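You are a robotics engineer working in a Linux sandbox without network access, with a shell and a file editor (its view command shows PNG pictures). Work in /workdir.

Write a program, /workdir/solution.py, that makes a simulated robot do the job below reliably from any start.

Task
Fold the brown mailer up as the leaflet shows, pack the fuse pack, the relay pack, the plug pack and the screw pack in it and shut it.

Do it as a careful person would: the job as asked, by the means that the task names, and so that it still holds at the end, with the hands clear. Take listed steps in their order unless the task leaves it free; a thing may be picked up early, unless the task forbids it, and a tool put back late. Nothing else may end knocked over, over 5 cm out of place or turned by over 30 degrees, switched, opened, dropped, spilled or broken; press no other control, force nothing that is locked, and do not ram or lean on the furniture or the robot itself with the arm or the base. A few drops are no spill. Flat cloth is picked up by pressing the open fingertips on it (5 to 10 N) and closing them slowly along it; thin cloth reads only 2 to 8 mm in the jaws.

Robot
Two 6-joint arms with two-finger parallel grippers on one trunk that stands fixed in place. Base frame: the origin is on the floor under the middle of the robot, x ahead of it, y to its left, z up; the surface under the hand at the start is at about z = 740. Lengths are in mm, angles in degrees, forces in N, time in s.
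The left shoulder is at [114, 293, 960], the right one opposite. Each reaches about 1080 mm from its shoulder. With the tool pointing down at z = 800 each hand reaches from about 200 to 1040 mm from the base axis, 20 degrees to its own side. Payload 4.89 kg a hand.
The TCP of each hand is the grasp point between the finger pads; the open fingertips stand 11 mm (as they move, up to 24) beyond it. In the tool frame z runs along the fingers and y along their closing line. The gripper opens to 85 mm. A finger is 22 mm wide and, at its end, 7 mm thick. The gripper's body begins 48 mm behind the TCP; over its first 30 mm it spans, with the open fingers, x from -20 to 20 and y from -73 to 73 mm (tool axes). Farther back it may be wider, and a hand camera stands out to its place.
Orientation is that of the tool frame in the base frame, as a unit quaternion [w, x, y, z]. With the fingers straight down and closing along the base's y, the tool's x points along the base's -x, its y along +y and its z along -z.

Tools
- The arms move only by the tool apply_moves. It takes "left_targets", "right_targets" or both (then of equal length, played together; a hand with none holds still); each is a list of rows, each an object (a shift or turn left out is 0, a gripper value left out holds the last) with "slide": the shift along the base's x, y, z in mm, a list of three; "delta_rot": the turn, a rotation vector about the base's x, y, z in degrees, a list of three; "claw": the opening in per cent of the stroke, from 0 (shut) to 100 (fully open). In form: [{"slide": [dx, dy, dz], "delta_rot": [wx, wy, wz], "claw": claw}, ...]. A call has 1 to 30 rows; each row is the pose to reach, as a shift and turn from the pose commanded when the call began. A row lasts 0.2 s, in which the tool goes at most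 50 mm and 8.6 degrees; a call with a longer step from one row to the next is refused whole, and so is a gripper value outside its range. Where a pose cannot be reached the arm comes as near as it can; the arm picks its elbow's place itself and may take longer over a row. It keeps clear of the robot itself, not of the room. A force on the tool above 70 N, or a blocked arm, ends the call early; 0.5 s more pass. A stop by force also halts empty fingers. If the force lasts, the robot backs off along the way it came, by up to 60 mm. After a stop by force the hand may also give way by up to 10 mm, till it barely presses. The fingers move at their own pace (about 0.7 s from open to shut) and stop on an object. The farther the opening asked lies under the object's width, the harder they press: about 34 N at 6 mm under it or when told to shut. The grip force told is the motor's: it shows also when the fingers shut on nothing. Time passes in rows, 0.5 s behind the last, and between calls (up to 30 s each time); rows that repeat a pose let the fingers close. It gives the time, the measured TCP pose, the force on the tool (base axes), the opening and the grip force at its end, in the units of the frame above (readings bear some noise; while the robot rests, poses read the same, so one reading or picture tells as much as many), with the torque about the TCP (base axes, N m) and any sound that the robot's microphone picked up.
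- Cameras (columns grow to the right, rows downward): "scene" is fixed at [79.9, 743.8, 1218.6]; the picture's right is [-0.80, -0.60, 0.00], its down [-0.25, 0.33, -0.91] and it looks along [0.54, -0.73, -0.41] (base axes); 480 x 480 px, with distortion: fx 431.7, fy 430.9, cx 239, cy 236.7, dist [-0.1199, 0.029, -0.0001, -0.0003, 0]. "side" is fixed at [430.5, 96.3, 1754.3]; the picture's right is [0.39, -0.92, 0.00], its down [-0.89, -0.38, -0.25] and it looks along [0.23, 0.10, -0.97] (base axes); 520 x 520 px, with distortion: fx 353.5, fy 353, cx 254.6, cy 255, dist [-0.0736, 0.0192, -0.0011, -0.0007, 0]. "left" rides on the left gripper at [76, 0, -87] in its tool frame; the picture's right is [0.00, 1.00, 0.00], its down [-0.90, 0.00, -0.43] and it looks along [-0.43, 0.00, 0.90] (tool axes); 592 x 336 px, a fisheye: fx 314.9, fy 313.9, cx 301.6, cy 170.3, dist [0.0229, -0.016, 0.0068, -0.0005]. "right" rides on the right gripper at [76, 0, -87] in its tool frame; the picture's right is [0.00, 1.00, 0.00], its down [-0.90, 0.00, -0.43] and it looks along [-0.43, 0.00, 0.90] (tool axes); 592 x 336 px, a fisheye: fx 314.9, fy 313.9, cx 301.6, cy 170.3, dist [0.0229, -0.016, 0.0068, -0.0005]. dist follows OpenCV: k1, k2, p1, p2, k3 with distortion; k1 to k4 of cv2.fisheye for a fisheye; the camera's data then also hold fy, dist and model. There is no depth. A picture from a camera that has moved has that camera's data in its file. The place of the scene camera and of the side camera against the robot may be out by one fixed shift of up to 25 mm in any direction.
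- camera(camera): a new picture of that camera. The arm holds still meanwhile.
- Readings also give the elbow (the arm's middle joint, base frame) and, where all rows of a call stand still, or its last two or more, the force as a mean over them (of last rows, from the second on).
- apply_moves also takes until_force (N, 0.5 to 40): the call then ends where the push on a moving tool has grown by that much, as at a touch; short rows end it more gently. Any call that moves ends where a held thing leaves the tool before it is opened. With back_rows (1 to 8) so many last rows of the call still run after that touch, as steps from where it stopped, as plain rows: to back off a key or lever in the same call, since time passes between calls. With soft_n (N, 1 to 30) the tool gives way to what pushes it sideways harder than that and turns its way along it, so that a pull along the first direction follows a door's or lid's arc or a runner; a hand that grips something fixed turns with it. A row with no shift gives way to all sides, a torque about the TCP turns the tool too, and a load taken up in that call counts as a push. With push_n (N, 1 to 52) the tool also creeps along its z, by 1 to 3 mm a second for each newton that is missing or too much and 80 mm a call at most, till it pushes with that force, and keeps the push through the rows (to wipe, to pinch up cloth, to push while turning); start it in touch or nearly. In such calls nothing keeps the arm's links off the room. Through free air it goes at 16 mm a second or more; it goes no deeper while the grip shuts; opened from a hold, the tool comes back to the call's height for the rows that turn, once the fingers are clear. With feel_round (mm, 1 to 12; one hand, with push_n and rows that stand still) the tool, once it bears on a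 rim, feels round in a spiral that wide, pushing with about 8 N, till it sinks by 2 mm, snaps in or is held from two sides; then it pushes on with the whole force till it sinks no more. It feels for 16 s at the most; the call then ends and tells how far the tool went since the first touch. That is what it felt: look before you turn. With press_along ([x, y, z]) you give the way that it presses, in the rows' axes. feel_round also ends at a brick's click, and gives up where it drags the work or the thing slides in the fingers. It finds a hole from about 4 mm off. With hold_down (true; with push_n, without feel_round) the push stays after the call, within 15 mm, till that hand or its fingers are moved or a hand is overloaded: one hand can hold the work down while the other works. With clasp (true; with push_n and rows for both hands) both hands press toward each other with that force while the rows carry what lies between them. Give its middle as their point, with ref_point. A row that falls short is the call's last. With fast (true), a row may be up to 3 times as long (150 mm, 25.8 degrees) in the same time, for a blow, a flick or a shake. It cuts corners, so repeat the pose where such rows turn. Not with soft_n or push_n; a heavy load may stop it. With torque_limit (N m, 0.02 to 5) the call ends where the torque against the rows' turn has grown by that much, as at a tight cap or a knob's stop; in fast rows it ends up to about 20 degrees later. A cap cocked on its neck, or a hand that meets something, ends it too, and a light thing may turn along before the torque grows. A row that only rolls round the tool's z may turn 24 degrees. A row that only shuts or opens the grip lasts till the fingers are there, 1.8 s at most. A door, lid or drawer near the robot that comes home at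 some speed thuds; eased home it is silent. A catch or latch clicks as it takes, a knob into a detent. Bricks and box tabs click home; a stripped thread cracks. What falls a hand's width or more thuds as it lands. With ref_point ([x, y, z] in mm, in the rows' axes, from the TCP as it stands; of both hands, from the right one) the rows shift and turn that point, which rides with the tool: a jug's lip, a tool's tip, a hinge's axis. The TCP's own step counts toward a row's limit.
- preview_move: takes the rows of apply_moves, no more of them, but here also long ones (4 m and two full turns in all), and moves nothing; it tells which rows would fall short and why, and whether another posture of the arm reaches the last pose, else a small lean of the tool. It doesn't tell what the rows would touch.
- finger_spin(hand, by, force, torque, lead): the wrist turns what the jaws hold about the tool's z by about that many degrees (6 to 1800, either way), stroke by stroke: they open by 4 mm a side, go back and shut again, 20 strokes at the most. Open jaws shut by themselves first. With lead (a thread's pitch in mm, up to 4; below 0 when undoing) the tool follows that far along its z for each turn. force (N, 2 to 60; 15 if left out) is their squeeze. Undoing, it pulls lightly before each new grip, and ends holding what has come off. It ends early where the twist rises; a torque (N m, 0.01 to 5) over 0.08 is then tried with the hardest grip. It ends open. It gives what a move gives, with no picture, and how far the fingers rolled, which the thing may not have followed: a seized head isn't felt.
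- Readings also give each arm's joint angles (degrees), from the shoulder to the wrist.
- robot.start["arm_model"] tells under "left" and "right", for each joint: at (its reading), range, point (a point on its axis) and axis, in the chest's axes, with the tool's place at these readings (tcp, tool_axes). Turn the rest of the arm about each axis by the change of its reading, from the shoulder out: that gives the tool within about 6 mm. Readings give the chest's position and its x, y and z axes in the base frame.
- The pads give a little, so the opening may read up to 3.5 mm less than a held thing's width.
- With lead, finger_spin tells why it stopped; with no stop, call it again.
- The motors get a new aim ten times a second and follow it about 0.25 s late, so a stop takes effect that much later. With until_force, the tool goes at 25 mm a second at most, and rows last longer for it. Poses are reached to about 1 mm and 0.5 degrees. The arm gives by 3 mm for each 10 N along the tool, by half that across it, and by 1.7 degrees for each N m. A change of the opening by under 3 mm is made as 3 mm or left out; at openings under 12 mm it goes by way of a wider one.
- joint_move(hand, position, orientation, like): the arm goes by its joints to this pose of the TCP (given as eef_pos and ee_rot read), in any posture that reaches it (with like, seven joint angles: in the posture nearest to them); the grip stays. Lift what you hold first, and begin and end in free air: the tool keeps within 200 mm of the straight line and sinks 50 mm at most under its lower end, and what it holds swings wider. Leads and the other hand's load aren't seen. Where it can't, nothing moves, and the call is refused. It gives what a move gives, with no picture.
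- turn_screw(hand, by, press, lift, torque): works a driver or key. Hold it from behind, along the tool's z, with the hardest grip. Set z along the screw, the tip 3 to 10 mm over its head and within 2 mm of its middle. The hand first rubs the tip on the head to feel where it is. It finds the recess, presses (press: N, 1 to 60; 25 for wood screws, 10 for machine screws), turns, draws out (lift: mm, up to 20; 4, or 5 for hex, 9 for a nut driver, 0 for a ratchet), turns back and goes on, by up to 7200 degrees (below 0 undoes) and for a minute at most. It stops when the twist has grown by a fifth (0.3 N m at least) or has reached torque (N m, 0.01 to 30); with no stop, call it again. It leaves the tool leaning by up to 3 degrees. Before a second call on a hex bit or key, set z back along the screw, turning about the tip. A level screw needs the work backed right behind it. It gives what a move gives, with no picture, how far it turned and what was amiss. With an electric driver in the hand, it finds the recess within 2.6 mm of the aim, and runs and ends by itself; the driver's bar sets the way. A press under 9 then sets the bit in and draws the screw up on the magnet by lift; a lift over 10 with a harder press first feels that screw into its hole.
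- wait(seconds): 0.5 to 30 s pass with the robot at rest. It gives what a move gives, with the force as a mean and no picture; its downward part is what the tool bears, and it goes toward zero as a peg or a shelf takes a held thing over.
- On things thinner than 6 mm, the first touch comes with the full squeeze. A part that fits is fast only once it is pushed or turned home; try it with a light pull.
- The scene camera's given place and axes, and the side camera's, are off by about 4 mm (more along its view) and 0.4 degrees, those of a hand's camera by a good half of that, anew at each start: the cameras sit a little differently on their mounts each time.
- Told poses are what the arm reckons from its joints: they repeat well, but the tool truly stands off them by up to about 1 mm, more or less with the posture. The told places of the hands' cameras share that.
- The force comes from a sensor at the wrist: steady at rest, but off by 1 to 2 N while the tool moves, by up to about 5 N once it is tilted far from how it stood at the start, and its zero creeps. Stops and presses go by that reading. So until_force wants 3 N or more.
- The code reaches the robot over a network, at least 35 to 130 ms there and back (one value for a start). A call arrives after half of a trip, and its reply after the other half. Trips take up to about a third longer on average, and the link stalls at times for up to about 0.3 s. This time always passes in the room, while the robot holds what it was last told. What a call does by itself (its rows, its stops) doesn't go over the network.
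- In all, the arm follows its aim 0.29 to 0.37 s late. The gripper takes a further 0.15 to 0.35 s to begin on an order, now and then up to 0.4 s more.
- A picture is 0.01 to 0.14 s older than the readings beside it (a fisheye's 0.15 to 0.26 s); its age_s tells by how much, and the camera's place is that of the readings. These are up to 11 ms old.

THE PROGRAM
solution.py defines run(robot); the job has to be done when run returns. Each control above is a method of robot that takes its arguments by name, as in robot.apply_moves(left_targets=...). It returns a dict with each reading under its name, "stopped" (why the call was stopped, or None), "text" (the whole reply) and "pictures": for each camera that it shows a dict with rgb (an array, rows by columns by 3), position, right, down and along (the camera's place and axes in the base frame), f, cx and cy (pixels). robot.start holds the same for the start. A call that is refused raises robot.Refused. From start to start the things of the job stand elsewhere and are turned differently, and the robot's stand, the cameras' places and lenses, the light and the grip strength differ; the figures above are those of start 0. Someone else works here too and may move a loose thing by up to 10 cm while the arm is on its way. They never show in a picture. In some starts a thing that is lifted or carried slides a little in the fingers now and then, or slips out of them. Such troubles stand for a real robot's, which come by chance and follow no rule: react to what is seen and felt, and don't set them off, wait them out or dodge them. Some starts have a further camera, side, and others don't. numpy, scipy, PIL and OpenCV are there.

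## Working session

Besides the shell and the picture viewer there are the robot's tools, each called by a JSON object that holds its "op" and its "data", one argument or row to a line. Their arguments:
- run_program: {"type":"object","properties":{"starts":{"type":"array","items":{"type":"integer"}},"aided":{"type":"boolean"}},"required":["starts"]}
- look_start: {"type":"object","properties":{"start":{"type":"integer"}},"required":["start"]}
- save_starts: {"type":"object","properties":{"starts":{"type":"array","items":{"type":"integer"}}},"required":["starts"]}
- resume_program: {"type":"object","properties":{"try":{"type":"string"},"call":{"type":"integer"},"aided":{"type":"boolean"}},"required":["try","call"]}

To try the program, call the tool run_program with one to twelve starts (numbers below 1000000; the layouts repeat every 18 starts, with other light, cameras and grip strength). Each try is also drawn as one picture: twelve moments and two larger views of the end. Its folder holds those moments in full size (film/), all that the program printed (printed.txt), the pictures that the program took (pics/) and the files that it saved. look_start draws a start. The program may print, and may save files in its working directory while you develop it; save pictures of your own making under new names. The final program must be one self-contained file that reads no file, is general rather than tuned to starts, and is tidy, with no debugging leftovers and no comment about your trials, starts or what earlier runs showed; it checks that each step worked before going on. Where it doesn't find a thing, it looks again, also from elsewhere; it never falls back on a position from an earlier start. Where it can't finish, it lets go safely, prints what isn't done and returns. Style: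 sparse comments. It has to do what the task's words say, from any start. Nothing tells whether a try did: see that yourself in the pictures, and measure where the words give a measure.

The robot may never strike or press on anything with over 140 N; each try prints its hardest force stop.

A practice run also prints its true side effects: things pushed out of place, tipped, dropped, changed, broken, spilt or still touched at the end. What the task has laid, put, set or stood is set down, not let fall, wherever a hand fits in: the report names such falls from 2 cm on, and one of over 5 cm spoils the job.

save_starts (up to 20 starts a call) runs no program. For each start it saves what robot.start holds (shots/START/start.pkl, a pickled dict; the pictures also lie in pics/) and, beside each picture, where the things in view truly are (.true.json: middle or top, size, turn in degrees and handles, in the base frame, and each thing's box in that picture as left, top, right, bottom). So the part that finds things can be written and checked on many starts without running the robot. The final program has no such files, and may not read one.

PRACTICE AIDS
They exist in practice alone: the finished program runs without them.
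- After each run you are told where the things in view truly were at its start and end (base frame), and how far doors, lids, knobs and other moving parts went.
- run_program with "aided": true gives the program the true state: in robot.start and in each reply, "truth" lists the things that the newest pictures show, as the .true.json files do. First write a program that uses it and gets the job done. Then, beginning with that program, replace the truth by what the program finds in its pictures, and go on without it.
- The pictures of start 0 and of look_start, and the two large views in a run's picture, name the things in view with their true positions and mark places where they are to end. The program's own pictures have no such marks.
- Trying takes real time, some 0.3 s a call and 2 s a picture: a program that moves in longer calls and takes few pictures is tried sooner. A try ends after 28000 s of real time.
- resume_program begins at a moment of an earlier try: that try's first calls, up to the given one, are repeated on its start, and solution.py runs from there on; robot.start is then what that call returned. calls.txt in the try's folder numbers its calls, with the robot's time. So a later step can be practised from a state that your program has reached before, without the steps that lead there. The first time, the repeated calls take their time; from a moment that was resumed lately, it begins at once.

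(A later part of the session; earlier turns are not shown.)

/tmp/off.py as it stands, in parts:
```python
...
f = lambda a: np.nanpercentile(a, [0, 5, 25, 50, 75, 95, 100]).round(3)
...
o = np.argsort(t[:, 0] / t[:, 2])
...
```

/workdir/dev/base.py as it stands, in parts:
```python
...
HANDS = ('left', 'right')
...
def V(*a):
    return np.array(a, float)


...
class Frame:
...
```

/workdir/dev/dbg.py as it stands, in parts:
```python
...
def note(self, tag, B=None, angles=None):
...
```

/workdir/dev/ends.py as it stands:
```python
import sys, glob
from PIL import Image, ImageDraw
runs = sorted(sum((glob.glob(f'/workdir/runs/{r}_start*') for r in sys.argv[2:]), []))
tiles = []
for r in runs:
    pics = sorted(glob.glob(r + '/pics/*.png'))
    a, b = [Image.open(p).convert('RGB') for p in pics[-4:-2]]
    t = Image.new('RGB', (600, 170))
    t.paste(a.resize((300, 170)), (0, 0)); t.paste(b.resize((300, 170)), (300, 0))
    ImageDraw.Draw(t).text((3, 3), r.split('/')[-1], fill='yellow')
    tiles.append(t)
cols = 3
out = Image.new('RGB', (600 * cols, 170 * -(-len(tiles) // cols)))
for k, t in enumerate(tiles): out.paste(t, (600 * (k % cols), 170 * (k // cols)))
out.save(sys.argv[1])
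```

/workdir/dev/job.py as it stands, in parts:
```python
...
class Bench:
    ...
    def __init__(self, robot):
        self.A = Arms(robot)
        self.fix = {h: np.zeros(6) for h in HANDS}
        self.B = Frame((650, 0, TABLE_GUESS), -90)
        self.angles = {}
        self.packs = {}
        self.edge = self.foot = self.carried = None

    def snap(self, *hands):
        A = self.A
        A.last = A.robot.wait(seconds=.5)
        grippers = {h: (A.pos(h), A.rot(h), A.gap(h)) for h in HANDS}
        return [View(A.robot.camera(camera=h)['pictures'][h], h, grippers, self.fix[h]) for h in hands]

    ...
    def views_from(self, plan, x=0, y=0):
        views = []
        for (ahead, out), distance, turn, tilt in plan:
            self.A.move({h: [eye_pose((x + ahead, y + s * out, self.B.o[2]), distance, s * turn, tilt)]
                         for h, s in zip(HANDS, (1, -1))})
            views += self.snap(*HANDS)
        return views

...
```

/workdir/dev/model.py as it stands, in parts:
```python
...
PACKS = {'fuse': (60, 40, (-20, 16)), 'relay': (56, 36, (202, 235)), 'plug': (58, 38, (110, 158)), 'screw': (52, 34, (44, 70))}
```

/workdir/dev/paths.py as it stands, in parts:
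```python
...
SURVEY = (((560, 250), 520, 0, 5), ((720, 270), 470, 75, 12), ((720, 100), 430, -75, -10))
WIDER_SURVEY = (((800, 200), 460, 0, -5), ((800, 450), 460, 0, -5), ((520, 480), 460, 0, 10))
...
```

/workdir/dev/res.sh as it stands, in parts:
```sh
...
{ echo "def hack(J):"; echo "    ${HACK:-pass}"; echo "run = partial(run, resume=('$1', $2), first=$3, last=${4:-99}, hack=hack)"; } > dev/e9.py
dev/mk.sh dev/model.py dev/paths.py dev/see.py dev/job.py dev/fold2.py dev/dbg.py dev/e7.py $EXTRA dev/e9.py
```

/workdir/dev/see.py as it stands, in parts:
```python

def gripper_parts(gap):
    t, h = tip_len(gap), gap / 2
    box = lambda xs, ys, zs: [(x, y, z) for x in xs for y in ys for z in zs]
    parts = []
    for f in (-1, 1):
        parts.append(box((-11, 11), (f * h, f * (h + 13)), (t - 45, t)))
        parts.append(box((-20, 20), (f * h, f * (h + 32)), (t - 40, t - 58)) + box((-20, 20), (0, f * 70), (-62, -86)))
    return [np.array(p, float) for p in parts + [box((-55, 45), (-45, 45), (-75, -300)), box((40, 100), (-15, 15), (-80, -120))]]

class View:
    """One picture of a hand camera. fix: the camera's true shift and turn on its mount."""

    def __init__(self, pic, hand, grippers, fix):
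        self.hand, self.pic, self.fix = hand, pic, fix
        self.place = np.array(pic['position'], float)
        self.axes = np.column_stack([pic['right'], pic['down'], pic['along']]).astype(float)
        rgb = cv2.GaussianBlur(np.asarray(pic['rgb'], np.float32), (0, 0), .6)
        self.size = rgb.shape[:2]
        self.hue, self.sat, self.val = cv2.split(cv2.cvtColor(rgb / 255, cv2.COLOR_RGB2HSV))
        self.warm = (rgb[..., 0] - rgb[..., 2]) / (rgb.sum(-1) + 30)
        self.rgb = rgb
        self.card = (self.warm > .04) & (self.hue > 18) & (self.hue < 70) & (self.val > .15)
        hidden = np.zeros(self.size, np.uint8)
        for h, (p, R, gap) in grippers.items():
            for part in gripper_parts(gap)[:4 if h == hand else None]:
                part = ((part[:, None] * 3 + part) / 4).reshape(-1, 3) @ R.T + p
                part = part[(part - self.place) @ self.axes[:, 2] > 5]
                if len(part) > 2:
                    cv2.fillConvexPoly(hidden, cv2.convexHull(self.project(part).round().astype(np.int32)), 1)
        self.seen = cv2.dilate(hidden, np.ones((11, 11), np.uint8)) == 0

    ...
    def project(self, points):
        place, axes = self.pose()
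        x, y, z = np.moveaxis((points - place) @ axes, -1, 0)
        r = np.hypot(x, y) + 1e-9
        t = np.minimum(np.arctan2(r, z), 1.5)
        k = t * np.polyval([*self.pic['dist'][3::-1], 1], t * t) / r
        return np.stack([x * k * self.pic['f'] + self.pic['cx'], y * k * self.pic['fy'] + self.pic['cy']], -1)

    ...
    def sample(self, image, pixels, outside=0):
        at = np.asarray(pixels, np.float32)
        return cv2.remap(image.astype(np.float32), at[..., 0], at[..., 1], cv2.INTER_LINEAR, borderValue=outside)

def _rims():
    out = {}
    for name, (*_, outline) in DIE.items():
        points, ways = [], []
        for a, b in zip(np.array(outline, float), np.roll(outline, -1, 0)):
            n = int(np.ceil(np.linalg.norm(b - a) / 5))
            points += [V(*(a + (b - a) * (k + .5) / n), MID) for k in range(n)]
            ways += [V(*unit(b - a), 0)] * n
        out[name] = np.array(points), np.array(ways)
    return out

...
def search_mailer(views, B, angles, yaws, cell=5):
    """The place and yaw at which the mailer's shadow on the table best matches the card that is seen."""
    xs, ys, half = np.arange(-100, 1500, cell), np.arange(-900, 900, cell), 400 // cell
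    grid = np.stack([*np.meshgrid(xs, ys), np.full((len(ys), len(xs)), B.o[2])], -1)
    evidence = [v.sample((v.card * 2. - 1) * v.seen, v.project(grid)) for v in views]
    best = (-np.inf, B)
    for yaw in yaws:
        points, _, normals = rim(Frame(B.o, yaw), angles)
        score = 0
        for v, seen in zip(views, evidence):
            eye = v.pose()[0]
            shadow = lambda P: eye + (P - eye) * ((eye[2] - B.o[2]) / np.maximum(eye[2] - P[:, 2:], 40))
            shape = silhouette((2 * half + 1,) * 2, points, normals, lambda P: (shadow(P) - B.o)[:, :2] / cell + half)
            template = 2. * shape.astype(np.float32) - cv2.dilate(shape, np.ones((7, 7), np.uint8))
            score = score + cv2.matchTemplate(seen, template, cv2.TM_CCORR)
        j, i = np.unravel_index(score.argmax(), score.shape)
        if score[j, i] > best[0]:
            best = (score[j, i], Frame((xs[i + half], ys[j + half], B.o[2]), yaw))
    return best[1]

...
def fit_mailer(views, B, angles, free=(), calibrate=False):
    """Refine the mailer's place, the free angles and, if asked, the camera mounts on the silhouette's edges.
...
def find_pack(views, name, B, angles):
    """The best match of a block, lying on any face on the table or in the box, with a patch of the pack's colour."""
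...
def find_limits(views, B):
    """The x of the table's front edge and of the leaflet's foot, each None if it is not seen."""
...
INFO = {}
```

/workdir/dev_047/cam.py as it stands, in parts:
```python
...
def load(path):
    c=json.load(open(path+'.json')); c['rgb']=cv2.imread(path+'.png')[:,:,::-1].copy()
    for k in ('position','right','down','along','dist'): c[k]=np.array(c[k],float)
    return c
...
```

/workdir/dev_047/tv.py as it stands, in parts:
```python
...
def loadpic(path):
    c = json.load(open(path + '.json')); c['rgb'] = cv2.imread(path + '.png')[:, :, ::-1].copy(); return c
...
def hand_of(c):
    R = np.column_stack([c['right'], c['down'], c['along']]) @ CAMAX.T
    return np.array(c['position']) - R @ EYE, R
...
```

```bash
cd /workdir && python3 - <<'EOF'
p='dev/see.py'; s=open(p).read()
def rep(old, new):
    global s
    assert s.count(old) == 1, old
    s = s.replace(old, new)
rep('''    """One picture of a hand camera. fix: the camera's true shift and turn on its mount."""

    def __init__(self, pic, hand, grippers, fix):''', '''    """One picture of a hand camera. fix: the camera's true shift and turn on its mount; gain: its white balance."""

    def __init__(self, pic, hand, grippers, fix, gain=1):''')
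rep('''        self.size = rgb.shape[:2]
''', '''        rgb *= gain ** np.clip((250 - rgb.min(-1, keepdims=True)) / 25, 0, 1)  # Burnt-out white stays white.
        self.size = rgb.shape[:2]
''')
rep('''def _rims():''', '''def table_grid(xs, ys, B):
    return np.stack([*np.meshgrid(xs, ys), np.full((len(ys), len(xs)), B.o[2])], -1)

def white_balance(v, B):
    """The gains that give the table, which fills most of a survey view, its grey."""
    pixels = v.project(table_grid(np.arange(480, 820, 5), np.arange(-450, 450, 5), B))
    colours = v.sample(v.rgb, pixels)[v.sample(v.seen, pixels) > .9]
    warmth = colours[:, 0] / (colours[:, 2] + 1)
    gain = TABLE_TINT / np.median(colours[warmth < np.median(warmth) * 1.15], axis=0)
    return gain / gain[1]

def _rims():''')
rep('''    grid = np.stack([*np.meshgrid(xs, ys), np.full((len(ys), len(xs)), B.o[2])], -1)
    evidence''', '''    grid = table_grid(xs, ys, B)
    evidence''')
rep('''    grid = np.stack([*np.meshgrid(xs, ys), np.full((len(ys), len(xs)), B.o[2])], -1)
    points''', '''    grid = table_grid(xs, ys, B)
    points''')
rep('''(self.hue < 70)''', '''(self.hue < 80)''')
s = s.replace('\ndef gripper_parts(gap):', '\nTABLE_TINT = V(.88, 1, 1)\n\ndef gripper_parts(gap):', 1)
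open(p,'w').write(s)
p='dev/job.py'; s=open(p).read()
rep('''        self.fix = {h: np.zeros(6) for h in HANDS}
''', '''        self.fix = {h: np.zeros(6) for h in HANDS}
        self.gain = {h: np.ones(3) for h in HANDS}
''')
rep("h, grippers, self.fix[h]) for h in hands]", "h, grippers, self.fix[h], self.gain[h]) for h in hands]")
rep('''        views = []
        for plan in (SURVEY, WIDER_SURVEY):
            views += ''', '''        self.gain = {v.hand: white_balance(v, self.B) for v in self.views_from(SURVEY[:1])}
        self.note(f'gain {self.gain}')
        views = []
        for plan in (SURVEY, WIDER_SURVEY):
            views += ''')
open(p,'w').write(s)
EOF
cat > dev/o12.py <<'EOF'
import sys
np.set_printoptions(precision=2, suppress=True)
B0 = Frame((650, 0, 740), -90)
def files_of(d): return [f[:-4] for f in sorted(glob.glob(d + '/pics/*.png')) if '/000_' not in f]
def view_of(f, fix, gain, cast=None, gap=85):
    c = loadpic(f); h = f.split('_')[-1]
    if cast is not None: c['rgb'] = cast(c['rgb'], h)
    return View(c, h, {h: (*hand_of(c), gap)}, fix[h], gain[h])
def gains_of(d, cast=None):
    fix = {h: np.zeros(6) for h in HANDS}
    return {v.hand: white_balance(v, B0) for v in [view_of(f, fix, {h: 1 for h in HANDS}, cast) for f in files_of(d)[:2]]}
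def load_views(d, n, cast=None, first=0, balance=True):
    fix = {h: np.zeros(6) for h in HANDS}
    gain = gains_of(d, cast) if balance else {h: 1 for h in HANDS}
    return [view_of(f, fix, gain, cast) for f in files_of(d)[first:first + n]]
def survey(views):
    B = search_mailer(views, B0, {}, range(-180, 180, 5))
    B, found, share, spread = fit_mailer(views, B, {}, calibrate=True)
    packs = {n: find_pack(views, n, B, {}) for n in PACKS}
    return B, share, spread, packs, find_limits(views, B)
EOF
cat > /tmp/x.py <<'EOF'
ds = sorted(glob.glob('/workdir/runs/06[12789]_*'))
for d in ds[int(sys.argv[1])::2]:
    g = gains_of(d)
    B, share, spread, packs, lim = survey(load_views(d, 6))
    B1, share1, _, packs1, lim1 = survey(load_views(d, 6, balance=False))
    dp = max(np.linalg.norm(packs[k].place - packs1[k].place) if packs[k] and packs1[k] else 99 for k in packs)
    print(d.split('start')[1], g['left'][::2], g['right'][::2], f'{share1:.2f}->{share:.2f} dB {np.linalg.norm(B.o - B1.o):.1f} dp {dp:.1f}', *lim1, '->', *lim, flush=True)
EOF
cat dev/base.py dev/model.py dev/geo.py dev/paths.py dev/see.py dev/tv.py dev/o12.py /tmp/x.py > /tmp/y.py; (OMP_NUM_THREADS=1 python3 /tmp/y.py 0 > /tmp/y0.txt & OMP_NUM_THREADS=1 python3 /tmp/y.py 1 > /tmp/y1.txt; wait); cat /tmp/y0.txt /tmp/y1.txt
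```

```text
54 [0.98 1.01] [0.97 1.  ] 1.00->1.00 dB 0.0 dp 0.4 432 892 -> 432 892
56 [0.98 1.04] [1.01 1.  ] 1.00->1.00 dB 0.0 dp 0.8 536 924 -> 536 924
58 [1.03 1.  ] [1.01 1.03] 1.00->1.00 dB 0.0 dp 0.2 536 1048 -> 536 1048
60 [1.01 1.  ] [1.03 0.98] 1.00->1.00 dB 0.0 dp 0.2 480 900 -> 480 900
62 [0.98 1.02] [1.03 0.98] 1.00->1.00 dB 0.0 dp 0.4 536 976 -> 536 976
64 [0.99 1.01] [0.98 1.02] 1.00->1.00 dB 0.0 dp 0.2 432 852 -> 432 852
66 [1.02 1.  ] [1.   1.03] 1.00->1.00 dB 0.0 dp 0.2 536 1012 -> 536 1012
68 [0.94 1.01] [1.02 0.97] 1.00->1.00 dB 0.0 dp 0.6 384 836 -> 380 836
70 [1.02 0.98] [0.98 1.03] 1.00->1.00 dB 0.0 dp 0.3 480 940 -> 480 940
108 [1.05 0.94] [0.99 0.97] 1.00->1.00 dB 0.0 dp 0.3 432 896 -> 432 892
110 [0.98 0.99] [1.   0.96] 1.00->1.00 dB 0.0 dp 0.3 536 932 -> 536 928
112 [1.01 1.  ] [1.01 1.02] 1.00->1.00 dB 0.0 dp 1.8 536 1048 -> 536 1048
114 [0.99 1.  ] [1.07 0.98] 1.00->1.00 dB 0.0 dp 0.6 480 900 -> 480 900
116 [1.   0.99] [1.01 0.99] 1.00->1.00 dB 0.0 dp 0.2 536 976 -> 536 976
118 [0.98 1.01] [1.06 0.97] 1.00->1.00 dB 0.0 dp 0.3 432 852 -> 432 852
120 [1.05 0.98] [1. 1.] 1.00->1.00 dB 0.0 dp 0.5 536 1012 -> 536 1012
122 [1.01 1.  ] [1.03 0.99] 1.00->1.00 dB 0.0 dp 0.4 380 836 -> 380 836
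124 [1.04 0.99] [1.   1.04] 1.00->1.00 dB 0.0 dp 0.2 480 936 -> 480 936
1001 [0.99 1.  ] [1.04 0.95] 0.99->1.00 dB 0.0 dp 0.9 380 892 -> 380 892
123460 [0.99 1.  ] [0.97 0.98] 1.00->1.00 dB 0.0 dp 0.3 480 936 -> 480 936
2376 [0.98 1.07] [0.99 1.  ] 1.00->1.00 dB 0.0 dp 0.2 432 896 -> 432 896
48893 [1.   0.98] [0.99 0.99] 1.00->1.00 dB 0.0 dp 0.3 432 868 -> 432 868
5558 [0.99 1.01] [1.   1.01] 1.00->1.00 dB 0.0 dp 0.2 380 836 -> 380 836
77778 [0.98 1.04] [1.01 1.03] 1.00->1.00 dB 0.0 dp 0.4 432 896 -> 432 896
55 [1.04 0.97] [1. 1.] 1.00->1.00 dB 0.0 dp 0.3 380 872 -> 380 872
57 [0.96 1.04] [1.01 1.01] 1.00->1.00 dB 0.0 dp 0.5 480 932 -> 480 932
59 [1.   1.01] [1. 1.] 1.00->1.00 dB 0.0 dp 0.3 432 868 -> 432 868
61 [1.   1.03] [1.02 1.01] 1.00->1.00 dB 0.0 dp 1.0 536 988 -> 536 988
63 [0.99 0.99] [0.99 1.  ] 1.00->1.00 dB 0.0 dp 0.3 384 876 -> 384 876
65 [0.96 1.02] [0.95 1.02] 0.98->0.98 dB 0.0 dp 1.5 380 892 -> 380 892
67 [0.98 1.01] [1.01 1.01] 1.00->1.00 dB 0.0 dp 0.1 584 1060 -> 584 1060
69 [1.11 0.94] [1.   0.98] 1.00->1.00 dB 0.0 dp 0.3 480 900 -> 480 896
71 [0.95 0.98] [1.01 0.96] 1.00->1.00 dB 0.0 dp 0.3 480 968 -> 480 968
109 [0.96 1.04] [0.93 1.07] 1.00->1.00 dB 0.0 dp 1.1 384 876 -> 384 876
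111 [1.01 1.02] [1.05 1.04] 1.00->1.00 dB 0.0 dp 0.9 480 932 -> 480 932
113 [0.95 1.03] [0.98 0.98] 1.00->1.00 dB 0.0 dp 0.7 428 868 -> 432 868
115 [1.04 1.01] [0.98 1.02] 1.00->1.00 dB 0.0 dp 0.3 536 988 -> 536 988
117 [0.94 1.02] [0.98 1.01] 1.00->1.00 dB 0.0 dp 0.1 380 872 -> 380 872
119 [0.97 0.99] [1.01 0.97] 1.00->1.00 dB 0.0 dp 0.1 380 896 -> 380 896
121 [1.05 0.98] [1.14 0.95] 0.99->0.99 dB 0.0 dp 0.7 584 1064 -> 584 1064
123 [1.01 1.02] [0.99 1.03] 1.00->1.00 dB 0.0 dp 0.1 480 900 -> 480 900
125 [0.98 1.  ] [0.95 0.99] 0.99->0.99 dB 0.0 dp 1.6 480 968 -> 480 968
10011 [1.   1.02] [0.98 1.03] 1.00->1.00 dB 0.0 dp 0.5 480 932 -> 480 932
23457 [1.01 0.99] [1.02 0.98] 1.00->1.00 dB 0.0 dp 0.4 480 932 -> 480 932
345679 [1.   1.02] [1.01 1.02] 1.00->1.00 dB 0.0 dp 0.0 536 988 -> 536 988
500004 [1.15 0.92] [1.01 1.  ] 0.70->1.00 dB 0.1 dp 1.2 428 892 -> 428 892
765433 [0.99 1.  ] [1.   0.98] 1.00->1.00 dB 0.0 dp 0.2 384 876 -> 384 876
999999 [1.03 0.98] [1.05 0.95] 1.00->1.00 dB 0.0 dp 0.3 384 876 -> 384 872
```

```bash
cd /workdir && ls runs/065_start82 | head -8; grep -n "fit search\|stowed\| at 34\| at 120" runs/065_start82/log.txt | cut -c1-150 | tail -42 | head -24; sed -n 1,60p dev/dbg.py | grep -n "pkl\|pickle" 
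```

```text
calls.txt
film
film.png
log.txt
pics
printed.txt
solution.py
st000.pkl
49:[147 300s] fit search=False share 0.99 spread 1.0  err [1.  0.1 0.2] -0.0 lid=3/1 bearR=85/143 fearR=84/83
52:[154 312s] fit search=False share 0.84 spread 1.2  err [-0.2 -0.3  0.2] -0.1 back=86/88 lid=5/1
60:[166 351s] fit search=False share 0.96 spread 1.2  err [-0.6 -0.5  0.2] -0.1 bearL=85/146 fearL=85/84
64:[171 366s] fit search=False share 0.93 spread 1.3  err [-0.3 -0.1  0.2] 0.1 back=91/91 front=92/92 lid=2/1 bearL=85/146
70:[181 386s] fit search=False share 0.99 spread 1.0  err [-0.  -0.4  0.2] 0.1 front=90/89 bearL=85/146 outerL=37/71
86:[211 437s] fit search=False share 0.97 spread 1.3  err [ 0.1 -0.5  0.2] -0.1 bearL=90/90 fearL=90/90 outerL=87/90 topL=90/93 innerL=90/86
89:[218 449s] fit search=False share 0.95 spread 1.0  err [ 0.8 -0.7  0.2] -0.1
95:[228 469s] fit search=False share 0.94 spread 0.9  err [ 0.2 -0.7  0.2] 0.1 back=89/90 topL=90/94 outerR=37/72
106:[249 507s] fit search=False share 0.94 spread 0.9  err [ 1.5 -0.6  0.2] 0.1 bearR=90/90 fearR=90/90 topL=90/94 outerR=87/90 topR=90/93 innerR=90/8
108:[254 515s] fit search=False share 0.96 spread 0.8  err [-0.  -0.8  0.2] 0.3
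110:[259 524s] fuse at 120  h17 m0.6 err [-0.4  0.2  0.4] -0
111:[262 526s] fuse at 34  h17 m0.5 err [-0.3 -0.3  0.4] -0
113:[269 539s] fit search=False share 0.94 spread 0.8  err [ 1.9 -1.   0.2] 0.3
115:[278 555s] fit search=False share 0.95 spread 0.8  err [-0.  -0.6  0.2] 0.3
116:[278 555s] stowed  h17 m1.2 err [ 2.4 -0.3 -0. ] 0
118:[281 560s] relay at 120  h17 m0.6 err [-0.1 -0.4  0.4] -1
119:[284 563s] relay at 34  h17 m0.5 err [-0.1 -0.1  0.4] -0
121:[291 575s] fit search=False share 0.96 spread 0.9  err [ 1.8 -1.   0.2] 0.4
123:[300 590s] fit search=False share 0.96 spread 0.9  err [-0.3 -0.4  0.2] 0.3
124:[300 590s] stowed  h17 m0.6 err [ 1.1  0.5 -0. ] 0
126:[303 594s] plug at 120  h17 m0.6 err [ 0.6 -0.2  0.4] 0
127:[306 597s] plug at 34  h17 m0.4 err [ 0.5 -0.3  0.4] -0
129:[313 606s] fit search=False share 0.96 spread 0.9  err [-0.2 -0.9  0.2] 0.3
131:[322 621s] fit search=False share 0.95 spread 0.8  err [ 2.  -0.9  0.2] 0.4
2:import pickle, time as _time
47:    if isinstance(A.robot, Spy): pickle.dump({k: v for k, v in self.__dict__.items() if k != 'A' and not callable(v)} | dict(B=(self.B.o, self.B.yaw), packs={n: p and p.__dict__ for n, p in self.packs.items()}, cmd=(A.p, A.R), presses=A.presses, carried=None), open(f'st{A.robot.n + BASE[0]:03d}.pkl', 'wb'))
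51:    st = pickle.load(open(f'/workdir/runs/{run}/st{call:03d}.pkl', 'rb')); BASE[0] = call
```

```bash
cd /workdir && cat >> dev/o12.py <<'EOF'
def caster(gain=(1, 1, 1), noise=0, blur=0):
    rng = np.random.default_rng(0)
    def cast(rgb, h):
        x = rgb.astype(np.float32) * np.float32(gain)
        if blur: x = cv2.GaussianBlur(x, (0, 0), blur)
        if noise: x = x + rng.normal(0, noise, x.shape)
        return np.clip(x, 0, 255).astype(np.uint8)
    return cast
CASTS = dict(none=caster(), blue=caster((.88, 1, 1.1)), warm=caster((1.13, 1, .89)), green=caster((.92, 1.05, .92)), pink=caster((1.07, .95, 1.07)),
             bright=caster((1.22,) * 3), dark=caster((.65,) * 3), noisy=caster(noise=7), soft=caster(blur=1.2),
             brightblue=caster((1.05, 1.17, 1.27)), brightwarm=caster((1.28, 1.15, 1.04)))
EOF
cat > /tmp/x.py <<'EOF'
ds = [f'/workdir/runs/{x}' for x in ('067_start108', '067_start112', '068_start118', '068_start121', '068_start125', '067_start109', '067_start110', '068_start122')]
for d in ds[int(sys.argv[1])::2]:
    out = []
    for name, cast in CASTS.items():
        B, share, spread, packs, lim = survey(load_views(d, 6, cast))
        if name == 'none': B1, packs1, lim1 = B, packs, lim
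        dp = {k: np.linalg.norm(packs[k].place - packs1[k].place) if packs[k] else 99 for k in packs}
        bad = [f'share {share:.2f}'] * bool(share < .9) + [f'dB {np.linalg.norm(B.o - B1.o):.1f}'] * bool(np.linalg.norm(B.o - B1.o) > 1) + [f'{k} {x:.0f}' for k, x in dp.items() if x > 4]
        bad += [f'lim {a}->{b}' for a, b in zip(lim1, lim) if b is None or abs(a - b) > 8]
        if bad: out.append(f'{name}: ' + ' '.join(bad))
    print(d.split('start')[1], '; '.join(out), flush=True)
EOF
cat > dev/par.sh <<'EOF'
#!/bin/bash
cd /workdir; cat dev/base.py dev/model.py dev/geo.py dev/paths.py dev/see.py dev/tv.py dev/o12.py "$@" > /tmp/y.py
OMP_NUM_THREADS=1 python3 /tmp/y.py 0 > /tmp/y0.txt 2>&1 & OMP_NUM_THREADS=1 python3 /tmp/y.py 1 > /tmp/y1.txt 2>&1; wait; cat /tmp/y0.txt /tmp/y1.txt
EOF
chmod +x dev/par.sh; time dev/par.sh /tmp/x.py
```

```text
108 
118 brightwarm: share 0.80
125 bright: share 0.86; brightwarm: share 0.09 dB 533.7 plug 5 screw 5 lim 968->1176
110 
112 
121 
109 
122 
real	1m3.061s
user	2m3.169s
sys	0m0.719s
```

```bash
cd /workdir && cat > dev/o13.py <<'EOF'
import pickle, re
def pics_by_call(d):
    cams = [int(l.split()[0]) for l in open(d + '/calls.txt') if 'camera' in l]
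    pics = files_of(d)
    return dict(zip(cams[-len(pics):], pics))
def view_at(d, call, f, gap, gain, cast):
    st = pickle.load(open(f'{d}/st{call:03d}.pkl', 'rb'))
    h = f.split('_')[-1]; c = loadpic(f); c['rgb'] = cast(c['rgb'], h)
    g = {q: (st['cmd'][0][q], st['cmd'][1][q], 14) for q in HANDS}; g[h] = (*hand_of(c), gap)
    return View(c, h, g, st['fix'][h].copy(), gain[h]), Frame(*st['B']), st['angles']
ds = sorted(glob.glob('/workdir/runs/065_*'))[:int(os.environ.get('N', 6))]
for d in ds[int(sys.argv[1])::2]:
    pic = pics_by_call(d); log = open(d + '/log.txt').read()
    late = log[log.index('--- step 2'):]
    fits = sorted({int(c) for c in re.findall(r'\[(\d+) \d+s\] fit search=False', late)})[::3]
    packs = [(int(c), n) for c, n in re.findall(r'\[(\d+) \d+s\] (\w+) at (?:120|34)', log)]
    stowed = list(zip([int(c) for c in re.findall(r'\[(\d+) \d+s\] stowed', log)], PACKS))
    ref = {}
    for name, cast in CASTS.items():
        gain = gains_of(d, cast); bad = []; low = 1
        for call in fits:
            v, B, ang = view_at(d, call, pic[call], 30, gain, cast)
            B, ang, share, spread = fit_mailer([v], B, ang, ['back', 'front', 'lid'])
            r = ref.setdefault(call, (B, ang, share)); low = min(low, share)
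            e = np.linalg.norm(B.o - r[0].o); da = max(abs(ang[k] - r[1][k]) for k in ang)
            if share < min(.7, r[2] - .1) or e > 1.2 or da > 2.5: bad.append(f'{call}:{share:.2f}/{e:.1f}/{da:.0f}')
        for call, n in packs + stowed:
            k = call if (call, n) in packs else max(c for c in pic if c < call)
            v, B, ang = view_at(d, call, pic[k], PACKS[n][1] + (18 if k == call else 6), gain, cast)
            p = find_pack([v], n, B, ang)
            r = ref.setdefault((call, n), p)
            if (p is None) != (r is None) or p and np.linalg.norm(p.place - r.place) > 3: bad.append(f'{n}{"" if k == call else "B"}@{call}:' + (f'{np.linalg.norm(p.place - r.place):.0f}' if p and r else 'lost' if r else 'new'))
        if bad or name == 'none': print(d.split('start')[1], name, f'low {low:.2f}', *bad, [k for k, v in ref.items() if v is None] if name == 'none' else '', flush=True)
EOF
sed -i '1i import os' dev/o13.py; time dev/par.sh dev/o13.py
```

```text
73 none low 0.89 []
83 none low 0.91 []
87 none low 0.95 []
87 warm low 0.94 screw@309:lost 
87 brightwarm low 0.84 screw@309:lost screw@312:lost 
82 none low 0.87 [(22, 'screw'), (338, 'screw')]
84 none low 0.93 []
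84 noisy low 0.92 fuseB@322:19 
88 none low 0.81 []
88 brightblue low 0.80 364:0.94/0.2/5 
real	1m2.701s
user	2m1.307s
sys	0m0.838s
```

```bash
cd /workdir && cp dev/see.py /tmp/see_a.py && python3 - <<'EOF'
p='dev/see.py'; s=open(p).read()
old='''        rgb *= gain ** np.clip((250 - rgb.min(-1, keepdims=True)) / 25, 0, 1)  # Burnt-out white stays white.
'''
new='''        rgb *= gain + (np.max(gain) - gain) * np.clip((rgb - 245) / 10, 0, 1)  # A burnt-out channel stays the brightest.
'''
assert old in s
open(p,'w').write(s.replace(old,new))
EOF
dev/par.sh dev/o13.py; dev/par.sh /tmp/x.py
```

```text
73 none low 0.89 []
83 none low 0.91 []
87 none low 0.95 []
87 warm low 0.93 397:0.93/0.1/3 
82 none low 0.87 [(22, 'screw'), (338, 'screw')]
84 none low 0.93 []
84 noisy low 0.92 fuseB@322:19 
88 none low 0.81 []
88 brightblue low 0.80 364:0.94/0.2/5 
88 brightwarm low 0.91 115:0.95/0.6/3 
108 
118 
125 
110 
112 
121 
109 
122 
```

```bash
cd /workdir && grep -n "screw at" runs/065_start82/log.txt | cut -c1-110; python3 dev/final.py && python3 -m py_compile solution.py && grep -c "note\|INFO\|truth\|open(" solution.py; timeout 500 dev/off.sh dev/paths.py dev/see.py dev/job.py dev/fold2.py dev/mock.py dev/o3.py 2>&1 | tail -2; python3 dev/ends.py dev/a.png 069
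```

```text
7:[19 30s] screw at 120  h17 m0.7 err [ 0.3 -0.5  0.4] -0
8:[22 33s] screw at 34  | r [ 340 -130   41] F[ 0 -1  0] g52
9:[39 56s] screw at 120  h17 m0.7 err [ 0.8 -1.2  0.4] -1
10:[42 59s] screw at 34  h17 m0.5 err [ 1.1 -1.2  0.4] -1
134:[325 626s] screw at 120  h17 m0.8 err [ 0.1 -0.8  0.4] -0
135:[328 629s] screw at 34  h17 m0.6 err [ 0.  -1.   0.4] -0
141:[355 665s] screw at 120  h17 m0.7 err [-0.4 -0.4  0.4] -0
142:[358 668s] screw at 34  h17 m0.6 err [-0.  -0.6  0.4] -1
unused global _
unused global _
1399 lines; longest 129 ; over 140: 0
0
441s set_wing wing 90: l.pad:wingL=0 l.back:wingL=0
485s shut_lid entry: l.pad:flap=1 l.back:flap=3
```

View /workdir/dev/a.png

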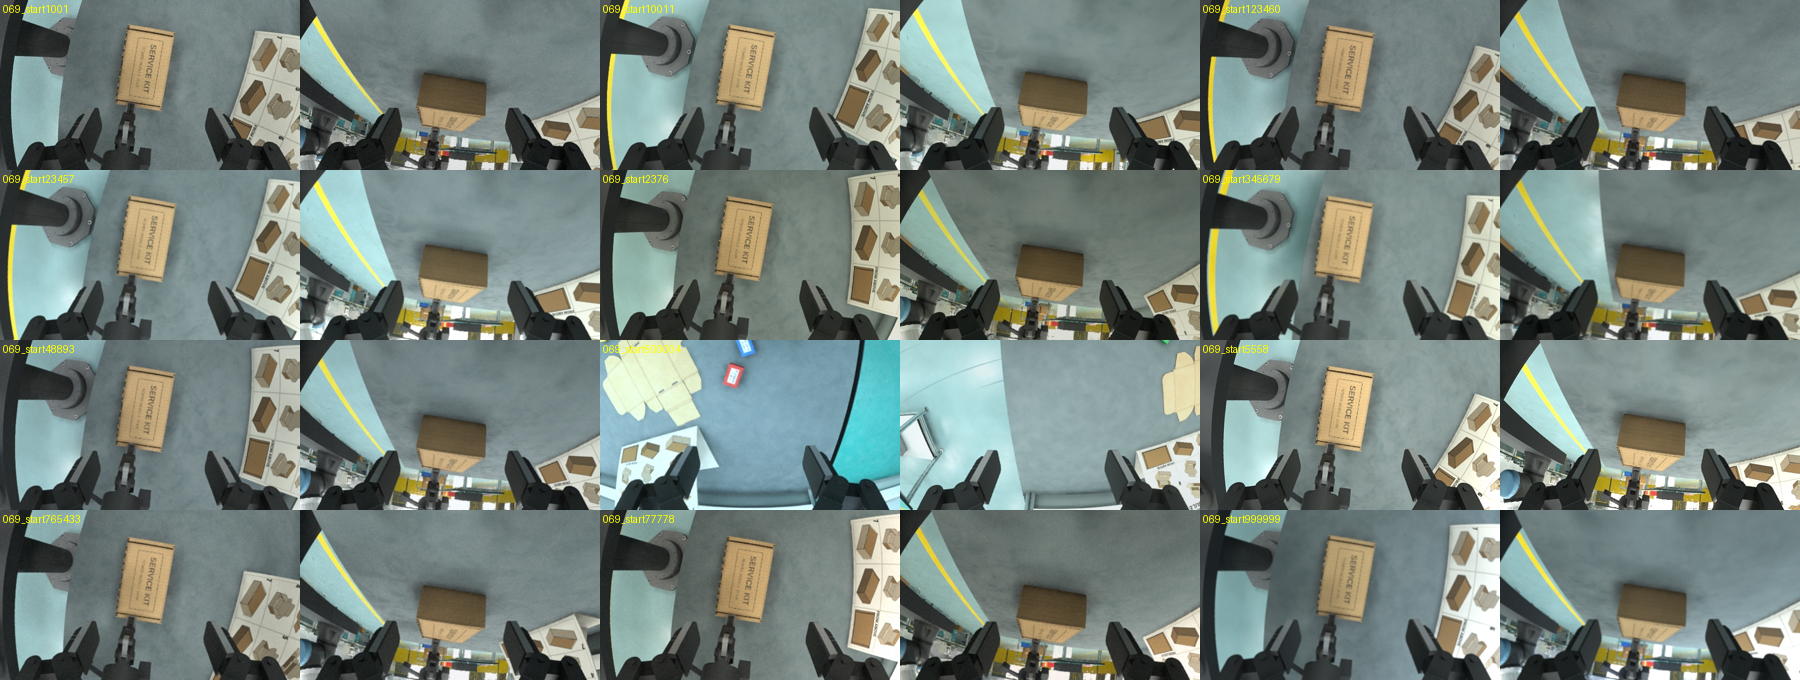

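{"op": "run_program", "data": {
  "starts": [500004,200,57,82]
}}

```text
start 500004: the program ran to its end; ended at 760 s after 388 calls; force stops 0; side effects: none; picture: runs/071_start500004/film.png
truly, at the start (base frame, mm): brown mailer middle [673.0, 165.0, 741.0], turned -158.0 degrees; fuse pack middle [730.0, 402.0, 748.0], turned -20.0 degrees; brown mailer inside top [675.0, 161.0, 743.0], turned -158.0 degrees; relay pack middle [647.0, 435.0, 748.0], turned 19.0 degrees; plug pack middle [577.0, -141.0, 748.0], turned -113.0 degrees; screw pack middle [529.0, -40.0, 748.0], turned 171.0 degrees; brown mailer right lid wing middle [640.0, -28.0, 741.0], turned to 0.0 degrees (shut 90.0, open 0.0); brown mailer right back ear middle [599.0, 46.0, 741.0], turned to 0.0 degrees (shut 90.0, open 0.0); brown mailer right inner wall middle [499.0, 94.0, 741.0], turned to 0.0 degrees (shut 90.0, open 0.0); brown mailer right wall top middle [529.0, 106.0, 741.0], turned to 0.0 degrees (shut 90.0, open 0.0); brown mailer right outer wall middle [559.0, 118.0, 741.0], turned to -0.0 degrees (shut 90.0, open 0.0); brown mailer lid middle [736.0, 11.0, 741.0], turned to -0.0 degrees (shut 90.0, open 0.0); brown mailer back wall middle [705.0, 87.0, 741.0], turned to -0.0 degrees (shut 90.0, open 0.0); brown mailer tuck flap middle [765.0, -61.0, 741.0], turned to -0.0 degrees (shut 90.0, open 0.0); brown mailer right front ear middle [537.0, 198.0, 741.0], turned to -0.0 degrees (shut 90.0, open 0.0); brown mailer front wall middle [642.0, 242.0, 741.0], turned to 0.0 degrees (shut 90.0, open 0.0)
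truly, at the end (base frame, mm): brown mailer middle [607.0, 5.0, 741.0], turned -87.0 degrees; fuse pack middle [606.0, 34.0, 751.0], turned 3.0 degrees; brown mailer inside top [611.0, 5.0, 743.0], turned -87.0 degrees; relay pack middle [607.0, 34.0, 768.0], turned 3.0 degrees; plug pack middle [609.0, -23.0, 751.0], turned -177.0 degrees; screw pack middle [609.0, -24.0, 768.0], turned -177.0 degrees; brown mailer left wall top middle [602.0, 95.0, 800.0], turned to 93.6 degrees (shut 90.0, open 0.0); brown mailer right wall top middle [611.0, -85.0, 800.0], turned to 93.4 degrees (shut 90.0, open 0.0); brown mailer left outer wall middle [601.0, 99.0, 771.0], turned to 89.5 degrees (shut 90.0, open 0.0); brown mailer left front ear middle [571.0, 94.0, 770.0], turned to 89.5 degrees (shut 90.0, open 0.0); brown mailer left lid wing middle [603.0, 87.0, 778.0], turned to 90.7 degrees (shut 90.0, open 0.0); brown mailer left inner wall middle [602.0, 91.0, 771.0], turned to 85.7 degrees (shut 90.0, open 0.0); brown mailer left back ear middle [631.0, 97.0, 769.0], turned to 89.5 degrees (shut 90.0, open 0.0); brown mailer right front ear middle [581.0, -86.0, 770.0], turned to 89.5 degrees (shut 90.0, open 0.0); brown mailer right outer wall middle [612.0, -88.0, 771.0], turned to 89.6 degrees (shut 90.0, open 0.0); brown mailer right lid wing middle [611.0, -77.0, 778.0], turned to 88.8 degrees (shut 90.0, open 0.0)
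truly, parts that move: brown mailer right lid wing turns from 90 (shut) to 0 (open) degrees: 0 at the start, 0 to 150.4 on the way, 88.8 at the end; brown mailer right back ear turns from 90 (shut) to 0 (open) degrees: 0 at the start, -76.6 to 144 on the way, 89.5 at the end; brown mailer right inner wall turns from 90 (shut) to 0 (open) degrees: 0 at the start, 0 to 110.8 on the way, 86.1 at the end; brown mailer right wall top turns from 90 (shut) to 0 (open) degrees: 0 at the start, 0 to 99.3 on the way, 93.4 at the end; brown mailer right outer wall turns from 90 (shut) to 0 (open) degrees: -0 at the start, -0 to 90.4 on the way, 89.6 at the end; brown mailer lid turns from 90 (shut) to 0 (open) degrees: -0 at the start, -2.7 to 90.3 on the way, 90.3 at the end; brown mailer back wall turns from 90 (shut) to 0 (open) degrees: -0 at the start, -0 to 161.9 on the way, 91.1 at the end; brown mailer tuck flap turns from 90 (shut) to 0 (open) degrees: -0 at the start, -0 to 124.6 on the way, 89.3 at the end
The mailer is folded, packed and shut.

start 200: the program ran to its end; ended at 817 s after 428 calls; force stops 0; side effects: none; picture: runs/071_start200/film.png
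truly, at the start (base frame, mm): brown mailer middle [701.0, 125.0, 741.0], turned 72.0 degrees; fuse pack middle [581.0, 393.0, 748.0], turned 90.0 degrees; brown mailer inside top [697.0, 126.0, 743.0], turned 72.0 degrees; relay pack middle [884.0, 254.0, 748.0], turned -3.0 degrees; plug pack middle [648.0, -163.0, 748.0], turned 154.0 degrees; screw pack middle [786.0, -308.0, 748.0], turned 68.0 degrees; brown mailer right lid wing middle [574.0, 274.0, 741.0], turned to 0.0 degrees (shut 90.0, open 0.0); brown mailer lid middle [543.0, 175.0, 741.0], turned to -0.0 degrees (shut 90.0, open 0.0); brown mailer tuck flap middle [469.0, 199.0, 741.0], turned to -0.0 degrees (shut 90.0, open 0.0); brown mailer right back ear middle [657.0, 258.0, 741.0], turned to 0.0 degrees (shut 90.0, open 0.0); brown mailer back wall middle [621.0, 150.0, 741.0], turned to -0.0 degrees (shut 90.0, open 0.0); brown mailer left lid wing middle [511.0, 76.0, 741.0], turned to 0.0 degrees (shut 90.0, open 0.0); brown mailer left inner wall middle [644.0, -54.0, 741.0], turned to 0.0 degrees (shut 90.0, open 0.0); brown mailer right outer wall middle [738.0, 242.0, 741.0], turned to -0.0 degrees (shut 90.0, open 0.0); brown mailer right wall top middle [748.0, 273.0, 741.0], turned to 0.0 degrees (shut 90.0, open 0.0); brown mailer left back ear middle [588.0, 41.0, 741.0], turned to 0.0 degrees (shut 90.0, open 0.0)
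truly, at the end (base frame, mm): brown mailer middle [624.0, -12.0, 741.0], turned -89.0 degrees; fuse pack middle [624.0, 16.0, 751.0], turned 1.0 degrees; brown mailer inside top [628.0, -12.0, 743.0], turned -89.0 degrees; relay pack middle [624.0, 16.0, 768.0], turned 1.0 degrees; plug pack middle [625.0, -41.0, 751.0], turned -179.0 degrees; screw pack middle [625.0, -41.0, 768.0], turned 2.0 degrees; brown mailer right wall top middle [626.0, -102.0, 800.0], turned to 93.8 degrees (shut 90.0, open 0.0); brown mailer right front ear middle [595.0, -103.0, 770.0], turned to 89.5 degrees (shut 90.0, open 0.0); brown mailer right outer wall middle [626.0, -106.0, 771.0], turned to 89.5 degrees (shut 90.0, open 0.0); brown mailer left wall top middle [622.0, 78.0, 800.0], turned to 93.6 degrees (shut 90.0, open 0.0); brown mailer right lid wing middle [626.0, -94.0, 777.0], turned to 89.0 degrees (shut 90.0, open 0.0); brown mailer right inner wall middle [625.0, -98.0, 771.0], turned to 85.5 degrees (shut 90.0, open 0.0); brown mailer right back ear middle [655.0, -102.0, 769.0], turned to 89.5 degrees (shut 90.0, open 0.0); brown mailer left front ear middle [591.0, 77.0, 770.0], turned to 89.5 degrees (shut 90.0, open 0.0); brown mailer left outer wall middle [622.0, 81.0, 771.0], turned to 89.5 degrees (shut 90.0, open 0.0); brown mailer left inner wall middle [622.0, 74.0, 771.0], turned to 85.7 degrees (shut 90.0, open 0.0)
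truly, parts that move: brown mailer right lid wing turns from 90 (shut) to 0 (open) degrees: 0 at the start, 0 to 150.9 on the way, 89 at the end; brown mailer lid turns from 90 (shut) to 0 (open) degrees: -0 at the start, -2.4 to 91 on the way, 90.9 at the end; brown mailer tuck flap turns from 90 (shut) to 0 (open) degrees: -0 at the start, -0 to 124.6 on the way, 88.6 at the end; brown mailer right back ear turns from 90 (shut) to 0 (open) degrees: 0 at the start, -76.6 to 142.9 on the way, 89.5 at the end; brown mailer back wall turns from 90 (shut) to 0 (open) degrees: -0 at the start, -0 to 161.9 on the way, 91.2 at the end; brown mailer left lid wing turns from 90 (shut) to 0 (open) degrees: 0 at the start, 0 to 153.9 on the way, 90.7 at the end; brown mailer left inner wall turns from 90 (shut) to 0 (open) degrees: 0 at the start, 0 to 104.8 on the way, 85.7 at the end; brown mailer right outer wall turns from 90 (shut) to 0 (open) degrees: -0 at the start, -0 to 90.4 on the way, 89.5 at the end
The mailer is folded, packed and shut.

start 57: the program ran to its end; ended at 751 s after 393 calls; force stops 0; side effects: none; picture: runs/071_start57/film.png
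truly, at the start (base frame, mm): brown mailer middle [625.0, -15.0, 741.0], turned -94.0 degrees; fuse pack middle [843.0, 255.0, 748.0], turned -179.0 degrees; brown mailer inside top [629.0, -15.0, 743.0], turned -94.0 degrees; relay pack middle [616.0, 426.0, 748.0], turned -138.0 degrees; plug pack middle [555.0, -277.0, 748.0], turned 125.0 degrees; screw pack middle [650.0, -330.0, 748.0], turned -116.0 degrees; brown mailer right inner wall middle [613.0, -203.0, 741.0], turned to 0.0 degrees (shut 90.0, open 0.0); brown mailer right wall top middle [615.0, -170.0, 741.0], turned to 0.0 degrees (shut 90.0, open 0.0); brown mailer left inner wall middle [637.0, 173.0, 741.0], turned to 0.0 degrees (shut 90.0, open 0.0); brown mailer right outer wall middle [617.0, -138.0, 741.0], turned to -0.0 degrees (shut 90.0, open 0.0); brown mailer right front ear middle [536.0, -123.0, 741.0], turned to -0.0 degrees (shut 90.0, open 0.0); brown mailer left wall top middle [635.0, 141.0, 741.0], turned to 0.0 degrees (shut 90.0, open 0.0); brown mailer right back ear middle [700.0, -133.0, 741.0], turned to 0.0 degrees (shut 90.0, open 0.0); brown mailer left outer wall middle [633.0, 108.0, 741.0], turned to -0.0 degrees (shut 90.0, open 0.0); brown mailer left back ear middle [714.0, 93.0, 741.0], turned to 0.0 degrees (shut 90.0, open 0.0); brown mailer left lid wing middle [797.0, 78.0, 741.0], turned to 0.0 degrees (shut 90.0, open 0.0)
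truly, at the end (base frame, mm): brown mailer middle [627.0, -10.0, 741.0], turned -86.0 degrees; fuse pack middle [625.0, 19.0, 751.0], turned -176.0 degrees; brown mailer inside top [631.0, -10.0, 743.0], turned -86.0 degrees; relay pack middle [626.0, 18.0, 768.0], turned -176.0 degrees; plug pack middle [629.0, -39.0, 751.0], turned -176.0 degrees; screw pack middle [630.0, -38.0, 768.0], turned -175.0 degrees; brown mailer right wall top middle [633.0, -100.0, 800.0], turned to 93.7 degrees (shut 90.0, open 0.0); brown mailer right front ear middle [603.0, -102.0, 770.0], turned to 89.5 degrees (shut 90.0, open 0.0); brown mailer left wall top middle [620.0, 80.0, 800.0], turned to 93.3 degrees (shut 90.0, open 0.0); brown mailer right outer wall middle [634.0, -103.0, 771.0], turned to 89.5 degrees (shut 90.0, open 0.0); brown mailer right lid wing middle [634.0, -92.0, 777.0], turned to 89.6 degrees (shut 90.0, open 0.0); brown mailer right inner wall middle [633.0, -96.0, 771.0], turned to 85.6 degrees (shut 90.0, open 0.0); brown mailer left outer wall middle [619.0, 83.0, 771.0], turned to 89.5 degrees (shut 90.0, open 0.0); brown mailer left front ear middle [589.0, 78.0, 770.0], turned to 89.5 degrees (shut 90.0, open 0.0); brown mailer right back ear middle [663.0, -98.0, 769.0], turned to 89.5 degrees (shut 90.0, open 0.0); brown mailer left lid wing middle [621.0, 72.0, 777.0], turned to 90.3 degrees (shut 90.0, open 0.0)
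truly, parts that move: brown mailer right inner wall turns from 90 (shut) to 0 (open) degrees: 0 at the start, 0 to 110 on the way, 85.6 at the end; brown mailer right wall top turns from 90 (shut) to 0 (open) degrees: 0 at the start, 0 to 98.7 on the way, 93.7 at the end; brown mailer left inner wall turns from 90 (shut) to 0 (open) degrees: 0 at the start, 0 to 109.2 on the way, 86 at the end; brown mailer right outer wall turns from 90 (shut) to 0 (open) degrees: -0 at the start, -0 to 90.5 on the way, 89.5 at the end; brown mailer right front ear turns from 90 (shut) to 0 (open) degrees: -0 at the start, -72.5 to 140.3 on the way, 89.5 at the end; brown mailer left wall top turns from 90 (shut) to 0 (open) degrees: 0 at the start, -0.8 to 99.3 on the way, 93.3 at the end; brown mailer right back ear turns from 90 (shut) to 0 (open) degrees: 0 at the start, -75.8 to 144 on the way, 89.5 at the end; brown mailer left outer wall turns from 90 (shut) to 0 (open) degrees: -0 at the start, -0 to 90.5 on the way, 89.5 at the end
The mailer is folded, packed and shut.

start 82: the program ran to its end; ended at 812 s after 409 calls; force stops 0; side effects: none; picture: runs/071_start82/film.png
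truly, at the start (base frame, mm): brown mailer middle [602.0, 111.0, 741.0], turned -55.0 degrees; fuse pack middle [535.0, 393.0, 748.0], turned 96.0 degrees; brown mailer inside top [606.0, 113.0, 743.0], turned -55.0 degrees; relay pack middle [716.0, 461.0, 748.0], turned -135.0 degrees; plug pack middle [553.0, -189.0, 748.0], turned -100.0 degrees; screw pack middle [690.0, -242.0, 748.0], turned -61.0 degrees; brown mailer left inner wall middle [494.0, 265.0, 741.0], turned to 0.0 degrees (shut 90.0, open 0.0); brown mailer left wall top middle [513.0, 239.0, 741.0], turned to 0.0 degrees (shut 90.0, open 0.0); brown mailer left back ear middle [604.0, 251.0, 741.0], turned to 0.0 degrees (shut 90.0, open 0.0); brown mailer left outer wall middle [532.0, 212.0, 741.0], turned to -0.0 degrees (shut 90.0, open 0.0); brown mailer left lid wing middle [679.0, 291.0, 741.0], turned to 0.0 degrees (shut 90.0, open 0.0); brown mailer left front ear middle [470.0, 157.0, 741.0], turned to -0.0 degrees (shut 90.0, open 0.0); brown mailer right front ear middle [600.0, -29.0, 741.0], turned to -0.0 degrees (shut 90.0, open 0.0); brown mailer back wall middle [671.0, 159.0, 741.0], turned to -0.0 degrees (shut 90.0, open 0.0); brown mailer lid middle [738.0, 206.0, 741.0], turned to -0.0 degrees (shut 90.0, open 0.0); brown mailer right inner wall middle [710.0, -43.0, 741.0], turned to 0.0 degrees (shut 90.0, open 0.0)
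truly, at the end (base frame, mm): brown mailer middle [564.0, -19.0, 741.0], turned -87.0 degrees; fuse pack middle [564.0, 9.0, 751.0], turned -177.0 degrees; brown mailer inside top [568.0, -19.0, 743.0], turned -87.0 degrees; relay pack middle [564.0, 9.0, 768.0], turned -177.0 degrees; plug pack middle [567.0, -46.0, 751.0], turned -177.0 degrees; screw pack middle [567.0, -47.0, 768.0], turned 3.0 degrees; brown mailer right wall top middle [569.0, -109.0, 800.0], turned to 93.6 degrees (shut 90.0, open 0.0); brown mailer right outer wall middle [569.0, -112.0, 771.0], turned to 89.5 degrees (shut 90.0, open 0.0); brown mailer right front ear middle [538.0, -110.0, 770.0], turned to 89.5 degrees (shut 90.0, open 0.0); brown mailer right lid wing middle [569.0, -101.0, 777.0], turned to 89.8 degrees (shut 90.0, open 0.0); brown mailer right inner wall middle [569.0, -105.0, 771.0], turned to 85.7 degrees (shut 90.0, open 0.0); brown mailer right back ear middle [598.0, -107.0, 769.0], turned to 89.5 degrees (shut 90.0, open 0.0); brown mailer left wall top middle [560.0, 71.0, 800.0], turned to 92.8 degrees (shut 90.0, open 0.0); brown mailer left outer wall middle [559.0, 75.0, 771.0], turned to 89.5 degrees (shut 90.0, open 0.0); brown mailer left back ear middle [589.0, 73.0, 769.0], turned to 89.5 degrees (shut 90.0, open 0.0); brown mailer left lid wing middle [561.0, 63.0, 777.0], turned to 90.6 degrees (shut 90.0, open 0.0)
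truly, parts that move: brown mailer left inner wall turns from 90 (shut) to 0 (open) degrees: 0 at the start, -0.1 to 105.9 on the way, 86.5 at the end; brown mailer left wall top turns from 90 (shut) to 0 (open) degrees: 0 at the start, -0.8 to 98.9 on the way, 92.8 at the end; brown mailer left back ear turns from 90 (shut) to 0 (open) degrees: 0 at the start, -76.2 to 143.4 on the way, 89.5 at the end; brown mailer left outer wall turns from 90 (shut) to 0 (open) degrees: -0 at the start, -0.1 to 90.5 on the way, 89.5 at the end; brown mailer left lid wing turns from 90 (shut) to 0 (open) degrees: 0 at the start, 0 to 153.5 on the way, 90.6 at the end; brown mailer left front ear turns from 90 (shut) to 0 (open) degrees: -0 at the start, -72.6 to 141.9 on the way, 89.5 at the end; brown mailer right front ear turns from 90 (shut) to 0 (open) degrees: -0 at the start, -72.6 to 142.3 on the way, 89.5 at the end; brown mailer back wall turns from 90 (shut) to 0 (open) degrees: -0 at the start, -0 to 161.8 on the way, 91.1 at the end
The mailer is folded, packed and shut.
```

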